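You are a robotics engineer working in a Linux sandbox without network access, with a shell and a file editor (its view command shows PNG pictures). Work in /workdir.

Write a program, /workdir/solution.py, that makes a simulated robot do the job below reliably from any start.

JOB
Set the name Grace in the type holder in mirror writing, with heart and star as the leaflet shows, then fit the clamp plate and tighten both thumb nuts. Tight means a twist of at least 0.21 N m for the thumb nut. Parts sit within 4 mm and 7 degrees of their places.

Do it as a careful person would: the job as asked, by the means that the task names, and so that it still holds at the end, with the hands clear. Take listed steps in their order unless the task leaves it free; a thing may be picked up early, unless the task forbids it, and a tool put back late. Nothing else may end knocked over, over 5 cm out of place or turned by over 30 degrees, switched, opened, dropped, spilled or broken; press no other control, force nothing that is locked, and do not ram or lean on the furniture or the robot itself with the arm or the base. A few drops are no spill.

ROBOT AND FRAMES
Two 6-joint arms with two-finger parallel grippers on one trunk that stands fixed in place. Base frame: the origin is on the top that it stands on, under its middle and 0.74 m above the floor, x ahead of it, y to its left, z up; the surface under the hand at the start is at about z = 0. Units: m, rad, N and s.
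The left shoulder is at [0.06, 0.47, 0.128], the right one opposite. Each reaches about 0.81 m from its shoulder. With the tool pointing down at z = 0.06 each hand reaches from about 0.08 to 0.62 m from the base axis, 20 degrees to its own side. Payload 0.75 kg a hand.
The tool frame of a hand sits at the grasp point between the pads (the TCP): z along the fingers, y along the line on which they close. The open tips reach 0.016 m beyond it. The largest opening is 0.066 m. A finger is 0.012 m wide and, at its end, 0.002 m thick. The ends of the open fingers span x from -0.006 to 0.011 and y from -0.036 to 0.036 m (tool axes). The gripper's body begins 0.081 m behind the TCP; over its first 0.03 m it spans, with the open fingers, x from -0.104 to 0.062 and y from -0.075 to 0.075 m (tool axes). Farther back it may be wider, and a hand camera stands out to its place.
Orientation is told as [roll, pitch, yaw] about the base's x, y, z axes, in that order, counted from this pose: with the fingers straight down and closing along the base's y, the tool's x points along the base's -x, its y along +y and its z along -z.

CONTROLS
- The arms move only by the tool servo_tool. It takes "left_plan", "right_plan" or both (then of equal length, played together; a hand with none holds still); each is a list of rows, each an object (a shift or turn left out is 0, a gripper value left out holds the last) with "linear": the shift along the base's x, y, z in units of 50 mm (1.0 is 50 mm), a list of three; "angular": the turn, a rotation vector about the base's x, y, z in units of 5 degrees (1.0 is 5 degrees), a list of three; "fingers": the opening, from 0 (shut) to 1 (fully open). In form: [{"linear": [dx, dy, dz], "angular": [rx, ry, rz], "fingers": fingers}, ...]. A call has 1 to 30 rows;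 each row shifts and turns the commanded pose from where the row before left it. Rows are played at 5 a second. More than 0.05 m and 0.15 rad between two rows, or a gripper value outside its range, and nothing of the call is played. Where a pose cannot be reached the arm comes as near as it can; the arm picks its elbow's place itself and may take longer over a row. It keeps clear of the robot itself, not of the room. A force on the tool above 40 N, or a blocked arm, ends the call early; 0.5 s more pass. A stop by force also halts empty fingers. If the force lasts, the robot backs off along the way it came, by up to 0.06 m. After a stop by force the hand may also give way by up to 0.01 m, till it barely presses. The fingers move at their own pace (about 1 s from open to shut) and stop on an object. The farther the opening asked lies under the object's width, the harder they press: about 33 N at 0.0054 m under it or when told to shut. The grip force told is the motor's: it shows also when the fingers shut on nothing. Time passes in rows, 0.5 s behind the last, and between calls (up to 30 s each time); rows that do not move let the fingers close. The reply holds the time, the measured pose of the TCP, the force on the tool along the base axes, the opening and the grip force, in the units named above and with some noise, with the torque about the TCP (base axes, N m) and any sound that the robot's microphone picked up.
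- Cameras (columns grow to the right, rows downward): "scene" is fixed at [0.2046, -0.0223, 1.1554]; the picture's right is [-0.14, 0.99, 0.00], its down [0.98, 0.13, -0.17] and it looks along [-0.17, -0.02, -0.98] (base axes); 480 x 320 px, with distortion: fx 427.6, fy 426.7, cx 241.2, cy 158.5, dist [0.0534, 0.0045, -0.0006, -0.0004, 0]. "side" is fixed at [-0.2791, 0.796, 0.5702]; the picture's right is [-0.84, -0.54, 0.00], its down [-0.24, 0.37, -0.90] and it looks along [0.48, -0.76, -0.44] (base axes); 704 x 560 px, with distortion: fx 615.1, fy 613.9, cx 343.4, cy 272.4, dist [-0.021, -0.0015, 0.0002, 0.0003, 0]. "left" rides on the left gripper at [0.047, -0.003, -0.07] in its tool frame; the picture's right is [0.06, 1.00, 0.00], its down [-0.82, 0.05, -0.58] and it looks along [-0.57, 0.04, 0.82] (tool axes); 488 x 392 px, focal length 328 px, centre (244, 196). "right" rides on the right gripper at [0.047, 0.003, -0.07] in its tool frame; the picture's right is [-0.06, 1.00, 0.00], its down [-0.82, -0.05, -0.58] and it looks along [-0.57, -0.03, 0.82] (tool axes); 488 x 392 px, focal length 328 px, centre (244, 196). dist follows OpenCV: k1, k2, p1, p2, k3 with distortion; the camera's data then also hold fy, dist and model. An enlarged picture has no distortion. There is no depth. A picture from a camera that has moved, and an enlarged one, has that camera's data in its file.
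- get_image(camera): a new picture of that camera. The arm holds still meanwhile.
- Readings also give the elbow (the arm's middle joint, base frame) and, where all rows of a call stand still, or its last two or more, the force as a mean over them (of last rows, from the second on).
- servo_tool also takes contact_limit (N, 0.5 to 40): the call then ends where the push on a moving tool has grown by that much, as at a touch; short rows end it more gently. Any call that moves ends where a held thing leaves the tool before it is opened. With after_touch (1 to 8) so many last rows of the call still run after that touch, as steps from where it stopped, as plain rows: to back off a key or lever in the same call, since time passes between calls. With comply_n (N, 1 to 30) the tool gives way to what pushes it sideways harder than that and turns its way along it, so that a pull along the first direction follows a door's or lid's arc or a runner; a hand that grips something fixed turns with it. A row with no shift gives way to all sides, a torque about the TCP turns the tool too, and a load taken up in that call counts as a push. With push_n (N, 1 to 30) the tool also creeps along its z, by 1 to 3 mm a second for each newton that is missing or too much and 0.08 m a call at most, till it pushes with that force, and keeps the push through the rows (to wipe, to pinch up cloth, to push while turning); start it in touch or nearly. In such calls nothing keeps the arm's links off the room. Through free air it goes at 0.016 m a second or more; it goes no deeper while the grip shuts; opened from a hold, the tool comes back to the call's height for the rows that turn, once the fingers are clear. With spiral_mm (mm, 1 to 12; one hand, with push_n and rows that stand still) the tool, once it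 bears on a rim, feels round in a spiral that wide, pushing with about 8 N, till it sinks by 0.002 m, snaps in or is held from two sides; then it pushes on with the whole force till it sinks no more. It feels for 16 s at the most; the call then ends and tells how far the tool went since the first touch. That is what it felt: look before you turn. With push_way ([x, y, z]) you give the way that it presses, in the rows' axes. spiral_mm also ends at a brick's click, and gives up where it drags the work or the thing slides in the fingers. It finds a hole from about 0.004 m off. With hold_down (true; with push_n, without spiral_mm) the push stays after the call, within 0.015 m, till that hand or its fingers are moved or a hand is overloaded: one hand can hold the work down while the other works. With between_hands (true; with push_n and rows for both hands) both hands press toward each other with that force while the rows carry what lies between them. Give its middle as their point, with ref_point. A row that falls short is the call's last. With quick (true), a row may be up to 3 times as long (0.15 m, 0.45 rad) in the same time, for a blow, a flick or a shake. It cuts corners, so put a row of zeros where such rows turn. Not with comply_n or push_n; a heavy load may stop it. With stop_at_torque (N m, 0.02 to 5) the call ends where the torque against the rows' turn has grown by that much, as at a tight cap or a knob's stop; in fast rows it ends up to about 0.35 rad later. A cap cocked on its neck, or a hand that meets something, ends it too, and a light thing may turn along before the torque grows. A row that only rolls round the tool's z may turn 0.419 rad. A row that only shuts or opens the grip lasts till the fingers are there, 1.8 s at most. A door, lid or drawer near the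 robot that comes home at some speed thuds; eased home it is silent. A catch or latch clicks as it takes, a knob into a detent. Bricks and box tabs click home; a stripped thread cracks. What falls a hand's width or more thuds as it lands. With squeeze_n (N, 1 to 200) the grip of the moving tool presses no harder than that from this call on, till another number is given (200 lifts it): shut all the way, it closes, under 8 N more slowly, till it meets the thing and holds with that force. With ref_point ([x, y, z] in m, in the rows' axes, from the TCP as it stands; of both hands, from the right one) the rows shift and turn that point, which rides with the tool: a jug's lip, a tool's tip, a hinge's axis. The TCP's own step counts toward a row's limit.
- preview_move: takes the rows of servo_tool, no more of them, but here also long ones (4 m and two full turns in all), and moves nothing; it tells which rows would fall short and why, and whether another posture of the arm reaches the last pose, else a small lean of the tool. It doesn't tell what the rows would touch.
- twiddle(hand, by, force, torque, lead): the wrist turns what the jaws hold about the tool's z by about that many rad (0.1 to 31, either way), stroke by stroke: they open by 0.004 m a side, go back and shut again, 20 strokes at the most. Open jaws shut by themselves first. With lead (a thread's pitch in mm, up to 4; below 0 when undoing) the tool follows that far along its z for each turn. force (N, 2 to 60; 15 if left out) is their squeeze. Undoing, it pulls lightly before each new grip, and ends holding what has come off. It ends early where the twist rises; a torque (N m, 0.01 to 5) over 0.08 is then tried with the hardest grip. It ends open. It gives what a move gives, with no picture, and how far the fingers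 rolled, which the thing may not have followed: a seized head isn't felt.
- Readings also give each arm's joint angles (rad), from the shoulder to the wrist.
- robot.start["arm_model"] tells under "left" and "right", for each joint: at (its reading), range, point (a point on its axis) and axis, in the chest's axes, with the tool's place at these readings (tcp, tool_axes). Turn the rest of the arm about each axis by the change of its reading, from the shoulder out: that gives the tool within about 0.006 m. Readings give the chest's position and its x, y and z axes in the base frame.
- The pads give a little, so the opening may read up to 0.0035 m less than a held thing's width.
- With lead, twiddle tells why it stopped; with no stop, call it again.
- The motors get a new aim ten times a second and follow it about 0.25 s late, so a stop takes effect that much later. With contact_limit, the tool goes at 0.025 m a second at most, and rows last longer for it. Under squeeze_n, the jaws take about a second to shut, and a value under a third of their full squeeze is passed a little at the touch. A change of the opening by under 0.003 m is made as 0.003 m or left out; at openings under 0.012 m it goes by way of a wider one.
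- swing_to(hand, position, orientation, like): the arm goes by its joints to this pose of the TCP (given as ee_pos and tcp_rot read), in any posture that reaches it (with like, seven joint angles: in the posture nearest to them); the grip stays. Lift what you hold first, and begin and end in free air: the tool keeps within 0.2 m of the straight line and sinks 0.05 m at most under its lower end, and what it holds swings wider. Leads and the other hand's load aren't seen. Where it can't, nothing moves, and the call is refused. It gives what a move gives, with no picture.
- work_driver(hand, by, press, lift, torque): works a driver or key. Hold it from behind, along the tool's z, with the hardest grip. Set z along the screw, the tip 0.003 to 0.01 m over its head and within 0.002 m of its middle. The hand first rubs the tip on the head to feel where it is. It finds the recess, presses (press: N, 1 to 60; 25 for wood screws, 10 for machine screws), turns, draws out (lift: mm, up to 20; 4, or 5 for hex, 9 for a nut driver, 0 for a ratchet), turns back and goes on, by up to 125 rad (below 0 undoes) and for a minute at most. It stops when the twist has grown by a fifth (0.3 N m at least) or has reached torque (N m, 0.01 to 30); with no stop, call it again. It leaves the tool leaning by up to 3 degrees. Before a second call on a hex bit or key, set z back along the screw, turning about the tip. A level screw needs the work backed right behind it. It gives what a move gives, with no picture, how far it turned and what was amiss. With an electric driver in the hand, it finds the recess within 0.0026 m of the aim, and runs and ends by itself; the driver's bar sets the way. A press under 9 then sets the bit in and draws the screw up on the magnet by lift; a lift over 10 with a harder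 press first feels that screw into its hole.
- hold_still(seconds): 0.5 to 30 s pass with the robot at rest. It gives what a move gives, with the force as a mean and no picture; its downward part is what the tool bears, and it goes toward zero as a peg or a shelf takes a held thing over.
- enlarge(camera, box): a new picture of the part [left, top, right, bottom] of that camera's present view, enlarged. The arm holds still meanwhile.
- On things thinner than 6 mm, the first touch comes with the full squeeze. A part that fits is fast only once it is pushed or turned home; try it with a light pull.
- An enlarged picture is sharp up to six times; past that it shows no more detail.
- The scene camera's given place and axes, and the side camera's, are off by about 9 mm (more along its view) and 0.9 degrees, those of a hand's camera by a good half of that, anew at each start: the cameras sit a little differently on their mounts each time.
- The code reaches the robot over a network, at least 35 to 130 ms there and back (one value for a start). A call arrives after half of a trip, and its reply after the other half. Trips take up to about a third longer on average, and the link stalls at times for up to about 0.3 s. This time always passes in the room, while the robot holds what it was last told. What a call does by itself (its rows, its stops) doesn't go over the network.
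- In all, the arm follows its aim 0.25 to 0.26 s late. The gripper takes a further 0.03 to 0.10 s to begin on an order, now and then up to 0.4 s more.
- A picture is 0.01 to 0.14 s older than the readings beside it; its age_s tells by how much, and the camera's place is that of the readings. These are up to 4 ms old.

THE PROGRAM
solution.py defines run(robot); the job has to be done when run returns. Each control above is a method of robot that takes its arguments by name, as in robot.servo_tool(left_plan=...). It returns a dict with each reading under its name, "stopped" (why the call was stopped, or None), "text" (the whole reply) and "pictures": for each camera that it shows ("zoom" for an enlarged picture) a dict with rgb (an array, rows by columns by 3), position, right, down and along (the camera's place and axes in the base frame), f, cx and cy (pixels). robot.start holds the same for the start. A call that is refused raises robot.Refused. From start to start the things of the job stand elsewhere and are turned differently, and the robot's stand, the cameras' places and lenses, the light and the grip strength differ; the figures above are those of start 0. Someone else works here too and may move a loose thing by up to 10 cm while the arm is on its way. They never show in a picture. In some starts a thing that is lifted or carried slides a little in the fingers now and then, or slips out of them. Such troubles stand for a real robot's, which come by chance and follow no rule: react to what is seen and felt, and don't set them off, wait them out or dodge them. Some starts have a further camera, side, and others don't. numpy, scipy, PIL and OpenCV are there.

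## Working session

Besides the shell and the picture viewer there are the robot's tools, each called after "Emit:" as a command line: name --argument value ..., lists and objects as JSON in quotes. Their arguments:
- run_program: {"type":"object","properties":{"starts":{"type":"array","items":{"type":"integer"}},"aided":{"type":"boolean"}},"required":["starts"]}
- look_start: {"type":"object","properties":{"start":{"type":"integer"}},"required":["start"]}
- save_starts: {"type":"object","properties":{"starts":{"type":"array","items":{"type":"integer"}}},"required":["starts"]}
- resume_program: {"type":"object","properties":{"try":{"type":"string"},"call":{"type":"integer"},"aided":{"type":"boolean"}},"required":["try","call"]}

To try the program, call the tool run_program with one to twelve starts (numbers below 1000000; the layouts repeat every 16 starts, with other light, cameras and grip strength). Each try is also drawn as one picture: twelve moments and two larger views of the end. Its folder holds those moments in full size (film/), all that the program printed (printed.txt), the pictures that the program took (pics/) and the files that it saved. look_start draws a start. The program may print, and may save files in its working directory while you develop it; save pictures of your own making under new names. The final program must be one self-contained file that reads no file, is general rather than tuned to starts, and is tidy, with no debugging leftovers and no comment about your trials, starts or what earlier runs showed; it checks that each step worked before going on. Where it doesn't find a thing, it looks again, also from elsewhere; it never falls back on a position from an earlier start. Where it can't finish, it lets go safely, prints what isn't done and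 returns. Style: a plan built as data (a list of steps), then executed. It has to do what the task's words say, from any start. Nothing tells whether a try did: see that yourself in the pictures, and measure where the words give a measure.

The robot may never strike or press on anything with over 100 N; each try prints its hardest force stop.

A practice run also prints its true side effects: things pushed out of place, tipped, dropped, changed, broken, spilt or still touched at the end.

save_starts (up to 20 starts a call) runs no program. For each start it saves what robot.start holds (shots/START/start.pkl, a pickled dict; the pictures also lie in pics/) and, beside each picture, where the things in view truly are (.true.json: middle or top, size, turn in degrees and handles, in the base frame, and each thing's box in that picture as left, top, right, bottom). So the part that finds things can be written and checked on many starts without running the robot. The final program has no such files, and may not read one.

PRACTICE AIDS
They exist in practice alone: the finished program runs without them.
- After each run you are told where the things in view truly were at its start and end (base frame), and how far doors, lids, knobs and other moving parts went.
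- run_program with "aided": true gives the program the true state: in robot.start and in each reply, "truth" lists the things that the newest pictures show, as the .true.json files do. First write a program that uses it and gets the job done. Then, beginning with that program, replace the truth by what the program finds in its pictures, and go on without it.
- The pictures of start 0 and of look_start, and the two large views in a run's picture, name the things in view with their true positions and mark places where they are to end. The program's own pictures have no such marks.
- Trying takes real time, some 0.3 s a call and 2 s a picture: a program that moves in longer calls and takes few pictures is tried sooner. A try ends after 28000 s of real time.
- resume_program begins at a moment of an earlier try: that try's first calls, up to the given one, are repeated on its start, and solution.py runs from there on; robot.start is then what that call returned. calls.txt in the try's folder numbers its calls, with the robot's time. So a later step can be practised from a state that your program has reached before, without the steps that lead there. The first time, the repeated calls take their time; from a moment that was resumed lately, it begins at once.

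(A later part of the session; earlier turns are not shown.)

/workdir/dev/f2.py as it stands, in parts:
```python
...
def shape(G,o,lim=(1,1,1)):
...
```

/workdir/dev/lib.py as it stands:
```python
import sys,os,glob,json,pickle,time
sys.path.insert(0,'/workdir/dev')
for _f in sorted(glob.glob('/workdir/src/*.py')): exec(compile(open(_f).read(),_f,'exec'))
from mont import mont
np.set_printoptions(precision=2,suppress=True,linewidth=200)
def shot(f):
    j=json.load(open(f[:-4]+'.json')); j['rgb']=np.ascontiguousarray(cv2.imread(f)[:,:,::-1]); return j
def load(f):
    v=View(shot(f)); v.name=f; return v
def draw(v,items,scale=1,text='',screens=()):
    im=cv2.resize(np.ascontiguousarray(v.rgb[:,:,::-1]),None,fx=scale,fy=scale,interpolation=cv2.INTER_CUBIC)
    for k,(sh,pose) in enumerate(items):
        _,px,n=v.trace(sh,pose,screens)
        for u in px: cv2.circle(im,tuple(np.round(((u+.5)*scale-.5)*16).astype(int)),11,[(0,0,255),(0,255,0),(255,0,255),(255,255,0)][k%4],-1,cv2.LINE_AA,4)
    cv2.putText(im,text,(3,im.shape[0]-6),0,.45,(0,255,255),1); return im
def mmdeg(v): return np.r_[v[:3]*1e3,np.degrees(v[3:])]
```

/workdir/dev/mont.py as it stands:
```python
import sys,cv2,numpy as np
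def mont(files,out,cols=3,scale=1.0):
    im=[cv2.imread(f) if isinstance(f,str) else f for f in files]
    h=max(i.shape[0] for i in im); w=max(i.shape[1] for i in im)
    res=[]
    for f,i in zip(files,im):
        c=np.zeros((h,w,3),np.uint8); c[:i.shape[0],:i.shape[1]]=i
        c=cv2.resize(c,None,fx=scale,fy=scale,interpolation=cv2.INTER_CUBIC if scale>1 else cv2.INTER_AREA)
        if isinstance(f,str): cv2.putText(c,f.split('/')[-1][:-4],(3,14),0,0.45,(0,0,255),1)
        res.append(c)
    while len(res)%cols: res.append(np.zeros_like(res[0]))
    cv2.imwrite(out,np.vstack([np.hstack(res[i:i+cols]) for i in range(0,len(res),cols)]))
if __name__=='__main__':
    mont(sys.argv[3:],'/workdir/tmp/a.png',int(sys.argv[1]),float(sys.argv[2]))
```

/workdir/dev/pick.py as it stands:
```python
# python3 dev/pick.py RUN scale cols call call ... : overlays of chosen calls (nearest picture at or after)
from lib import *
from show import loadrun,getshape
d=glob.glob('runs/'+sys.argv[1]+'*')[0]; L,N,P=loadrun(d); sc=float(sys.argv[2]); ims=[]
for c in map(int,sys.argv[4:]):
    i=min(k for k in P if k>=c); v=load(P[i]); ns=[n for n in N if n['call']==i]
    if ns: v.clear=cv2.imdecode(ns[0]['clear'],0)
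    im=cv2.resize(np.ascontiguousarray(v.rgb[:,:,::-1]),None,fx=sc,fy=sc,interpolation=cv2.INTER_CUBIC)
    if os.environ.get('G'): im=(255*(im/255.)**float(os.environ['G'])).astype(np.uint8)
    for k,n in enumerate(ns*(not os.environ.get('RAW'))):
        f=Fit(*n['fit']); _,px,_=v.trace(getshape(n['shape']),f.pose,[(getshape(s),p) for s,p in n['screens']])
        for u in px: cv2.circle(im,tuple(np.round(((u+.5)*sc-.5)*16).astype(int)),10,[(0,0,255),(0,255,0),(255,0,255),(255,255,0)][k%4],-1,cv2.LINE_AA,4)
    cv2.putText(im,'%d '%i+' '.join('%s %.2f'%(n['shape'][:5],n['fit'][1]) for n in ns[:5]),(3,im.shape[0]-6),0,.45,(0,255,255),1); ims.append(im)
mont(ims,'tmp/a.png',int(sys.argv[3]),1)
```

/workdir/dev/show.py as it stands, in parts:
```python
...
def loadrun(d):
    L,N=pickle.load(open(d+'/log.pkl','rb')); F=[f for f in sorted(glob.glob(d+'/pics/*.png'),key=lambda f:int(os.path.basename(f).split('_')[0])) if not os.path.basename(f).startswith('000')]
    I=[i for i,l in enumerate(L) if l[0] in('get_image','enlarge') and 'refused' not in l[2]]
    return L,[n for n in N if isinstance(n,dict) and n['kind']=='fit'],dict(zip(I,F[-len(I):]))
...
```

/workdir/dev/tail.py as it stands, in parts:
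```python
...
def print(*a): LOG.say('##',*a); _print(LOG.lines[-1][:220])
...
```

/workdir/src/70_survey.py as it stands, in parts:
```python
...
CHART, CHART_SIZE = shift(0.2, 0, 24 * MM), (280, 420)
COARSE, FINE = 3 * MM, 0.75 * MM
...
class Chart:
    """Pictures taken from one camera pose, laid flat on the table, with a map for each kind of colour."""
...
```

```bash
cd /workdir && awk '$1>=440 && $1<=495' runs/034_start100/trace.txt | cut -c1-170; python3 dev/pick.py 034_start100 1 4 450 452 454 456 458 460 468 474
```

```text
440 t502   go r holder [54.8  0.  -9. ] miss [-1.7  0.3  1.5 -0.4  3.5 -0.3] F [-2.1, -2.9, 3.7] he0.68 he0.85 HO0.79 R0.96 G0.94
442 t503   go r holder [51.2  1.5 -8. ] miss [ 2.9 -1.1  1.  -0.3  0.4 -0.1] F [-5.5, -7.8, -1.9] he0.85 HO0.78 R0.97 G0.95
446 t506   check heart [ 0.5  0.3  0.2 -0.3  0.7  0. ] he0.82
446 t506 STEP measure the row
448 t511   hover st0.89 E0.77 C0.77 A0.73 R0.79 G0.79 he0.85 HO0.93 rowX [-53.8 -35.9 -20.   -2.4  15.7  33.6  53.1]
450 t514   hover st0.88 E0.75 C0.73 A0.62 R0.72 G0.80 he0.82 HO0.86 rowX [-53.9 -36.  -20.1  -2.5  15.6  33.5  53.1]
450 t514 STEP fit the clamp plate
455 t524   go r plate [ 2.  -1.8 27.7] miss [ 7.8  4.2 -1.6  4.1 -1.7  0.2] F [2.2, 0.8, -1.6] PL0.90
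457 t526   go r plate [ 2.  -1.8 27.7] miss [ 3.9 -0.3  1.9 -0.1 -1.2  0.4] F [0.3, -0.1, -1.2] PL0.89
459 t528   go r plate [ 2.  -1.8 27.7] miss [ 1.   2.  -0.1  0.6 -0.4  0.1] F [0.4, 0.4, 0.2] PL0.88
461 t529   go r plate [ 2.  -1.8 18.2] miss [ 2.3  3.3  2.5  0.5 -1.   0.3] F [-10.4, -0.3, 14.8] PL0.90
461 t529 ## fit the clamp plate: the right hand does not come to rest over plate
470 t539   go r plate [ 2.  -2.1 27.8] miss [ 1.6  2.1  2.3  0.3 -0.8  0.6] F [-1.5, -0.5, 1.4] PL0.88
472 t540   go r plate [ 2.  -2.1 27.8] miss [ 1.6  1.1 -0.7  0.4 -0.9  0.8] F [-0.8, 0.0, 0.3] PL0.89
474 t542   go r plate [ 2.  -2.1 18.3] miss [ 3.1  2.7  2.1  0.7 -0.7  1. ] F [-6.6, -1.9, 7.1] PL0.90
476 t543   go r plate [ 2.  -2.1 18.3] miss [ 3.4  2.   1.9  0.5 -0.9  0.9] F [-13.9, -4.4, 20.6] PL0.87
476 t543 ## fit the clamp plate: the right hand does not come to rest over plate
485 t553   go r plate [ 2.  -2.1 27.8] miss [ 3.8  0.8  1.5  0.3 -1.1  0.3] F [-0.7, 0.2, -1.2] PL0.89
487 t554   go r plate [ 2.  -2.1 27.8] miss [ 1.8  1.1  0.6  0.4 -0.5  0.8] F [-0.8, -0.2, 0.2] PL0.88
489 t556   go r plate [ 2.  -2.1 18.3] miss [ 2.4  0.4  1.3  0.4 -1.1  0.5] F [1.7, 0.7, 0.1] PL0.89
491 t557   go r plate [ 2.  -2.1 18.3] miss [ 2.9  1.7  1.4  0.5 -0.9  1.4] F [1.8, -2.7, 2.3] PL0.89
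493 t558   go r plate [ 2.  -2.1 18.3] miss [ 2.7  1.6  1.4  0.5 -0.9  1.1] F [-1.8, -0.7, 14.3] PL0.88
493 t558 ## fit the clamp plate: the right hand does not come to rest over plate
```

View /workdir/tmp/a.png

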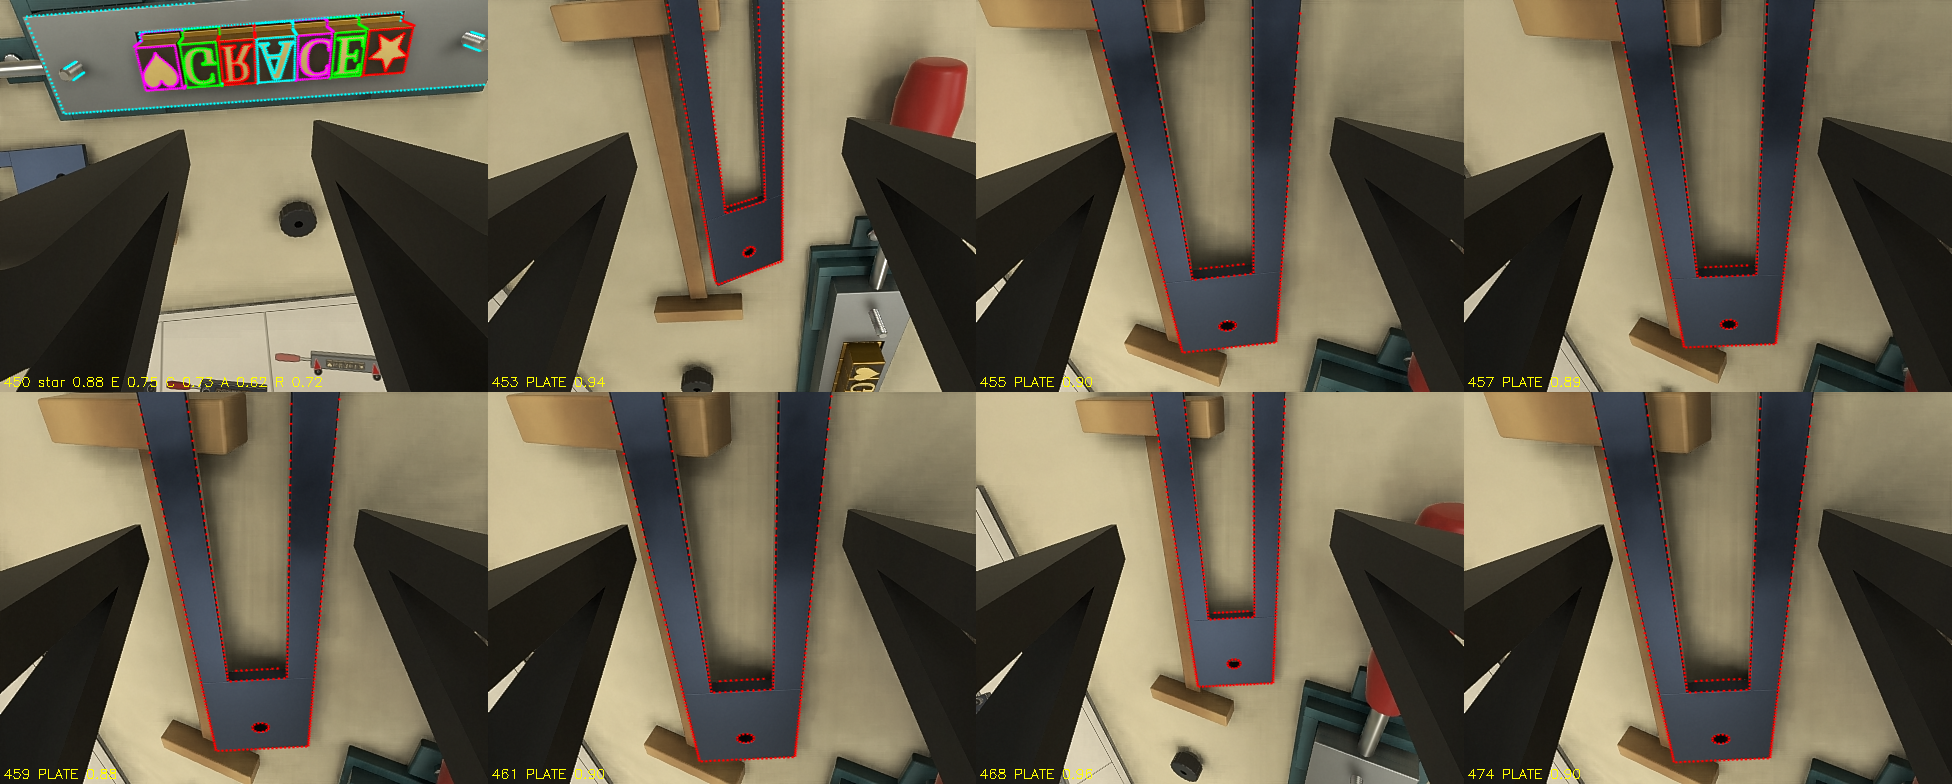

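```bash
cd /workdir && cat > dev/t9.py <<'E'
from lib import *
from show import loadrun
ims=[]
for run,c,at in (('033_start79',133,(.199,-.033)),('034_start102',292,(.149,-.028)),('034_start103',64,(.172,-.073)),('034_start110',188,(.117,-.084))):
    L,N,P=loadrun(glob.glob('runs/'+run)[0])
    I=[i for i in P if c<=i and L[i][0]=='enlarge']; g=np.split(I,np.flatnonzero(np.diff(I)>1)+1)[0]
    V=[load(P[i]) for i in g]; ch=Chart(V,V[0].told); im=ch.image[:,:,::-1].astype(np.uint8).copy()
    logs=np.log(cv2.resize(ch.image,CHART_SIZE,interpolation=cv2.INTER_AREA)+8); col=np.dstack([logs[...,0]-logs[...,1],logs[...,2]-logs[...,1],logs.mean(2)]); col-=np.median(col[ch.kinds['table']>0],0)
    sm=cv2.blur(col,(3,3)); near=np.linalg.norm(ch.places[...,:2]-at,axis=2)<.04; k=np.unravel_index(np.where(near,sm[...,1],9).argmin(),near.shape); print(run,sm[k],'wood',np.percentile(col[ch.kinds['wood']>0],[2,50],axis=0).ravel())
    u=((np.array(at)-CHART[:2,3])/FINE+np.array(im.shape[1::-1])/2).astype(int)
    f=lambda im:cv2.resize(np.ascontiguousarray(np.rot90(im[u[1]-170:u[1]+250,u[0]-120:u[0]+240])[:,::-1]),None,fx=1.15,fy=1.15,interpolation=cv2.INTER_CUBIC)
    m=cv2.resize(((col[...,1]<-.55)*255).astype(np.uint8),im.shape[1::-1],interpolation=0); b=cv2.resize((ch.kinds['black']*255).astype(np.uint8),im.shape[1::-1],interpolation=0)
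    ims.append(np.vstack([f(im),f(np.dstack([b,m,m]))]))
mont(ims,'tmp/a.png',4,1)
E
python3 dev/t9.py
```

```text
033_start79 [ 0.21 -0.81 -0.59] wood [ 0.11 -0.25 -0.78  0.16 -0.17 -0.35]
034_start102 [ 0.21 -0.79 -0.51] wood [ 0.11 -0.24 -0.76  0.17 -0.17 -0.35]
034_start103 [ 0.19 -0.79 -0.5 ] wood [ 0.1  -0.25 -0.76  0.16 -0.18 -0.38]
034_start110 [ 0.2  -0.78 -0.48] wood [ 0.1  -0.24 -0.76  0.16 -0.17 -0.35]
```

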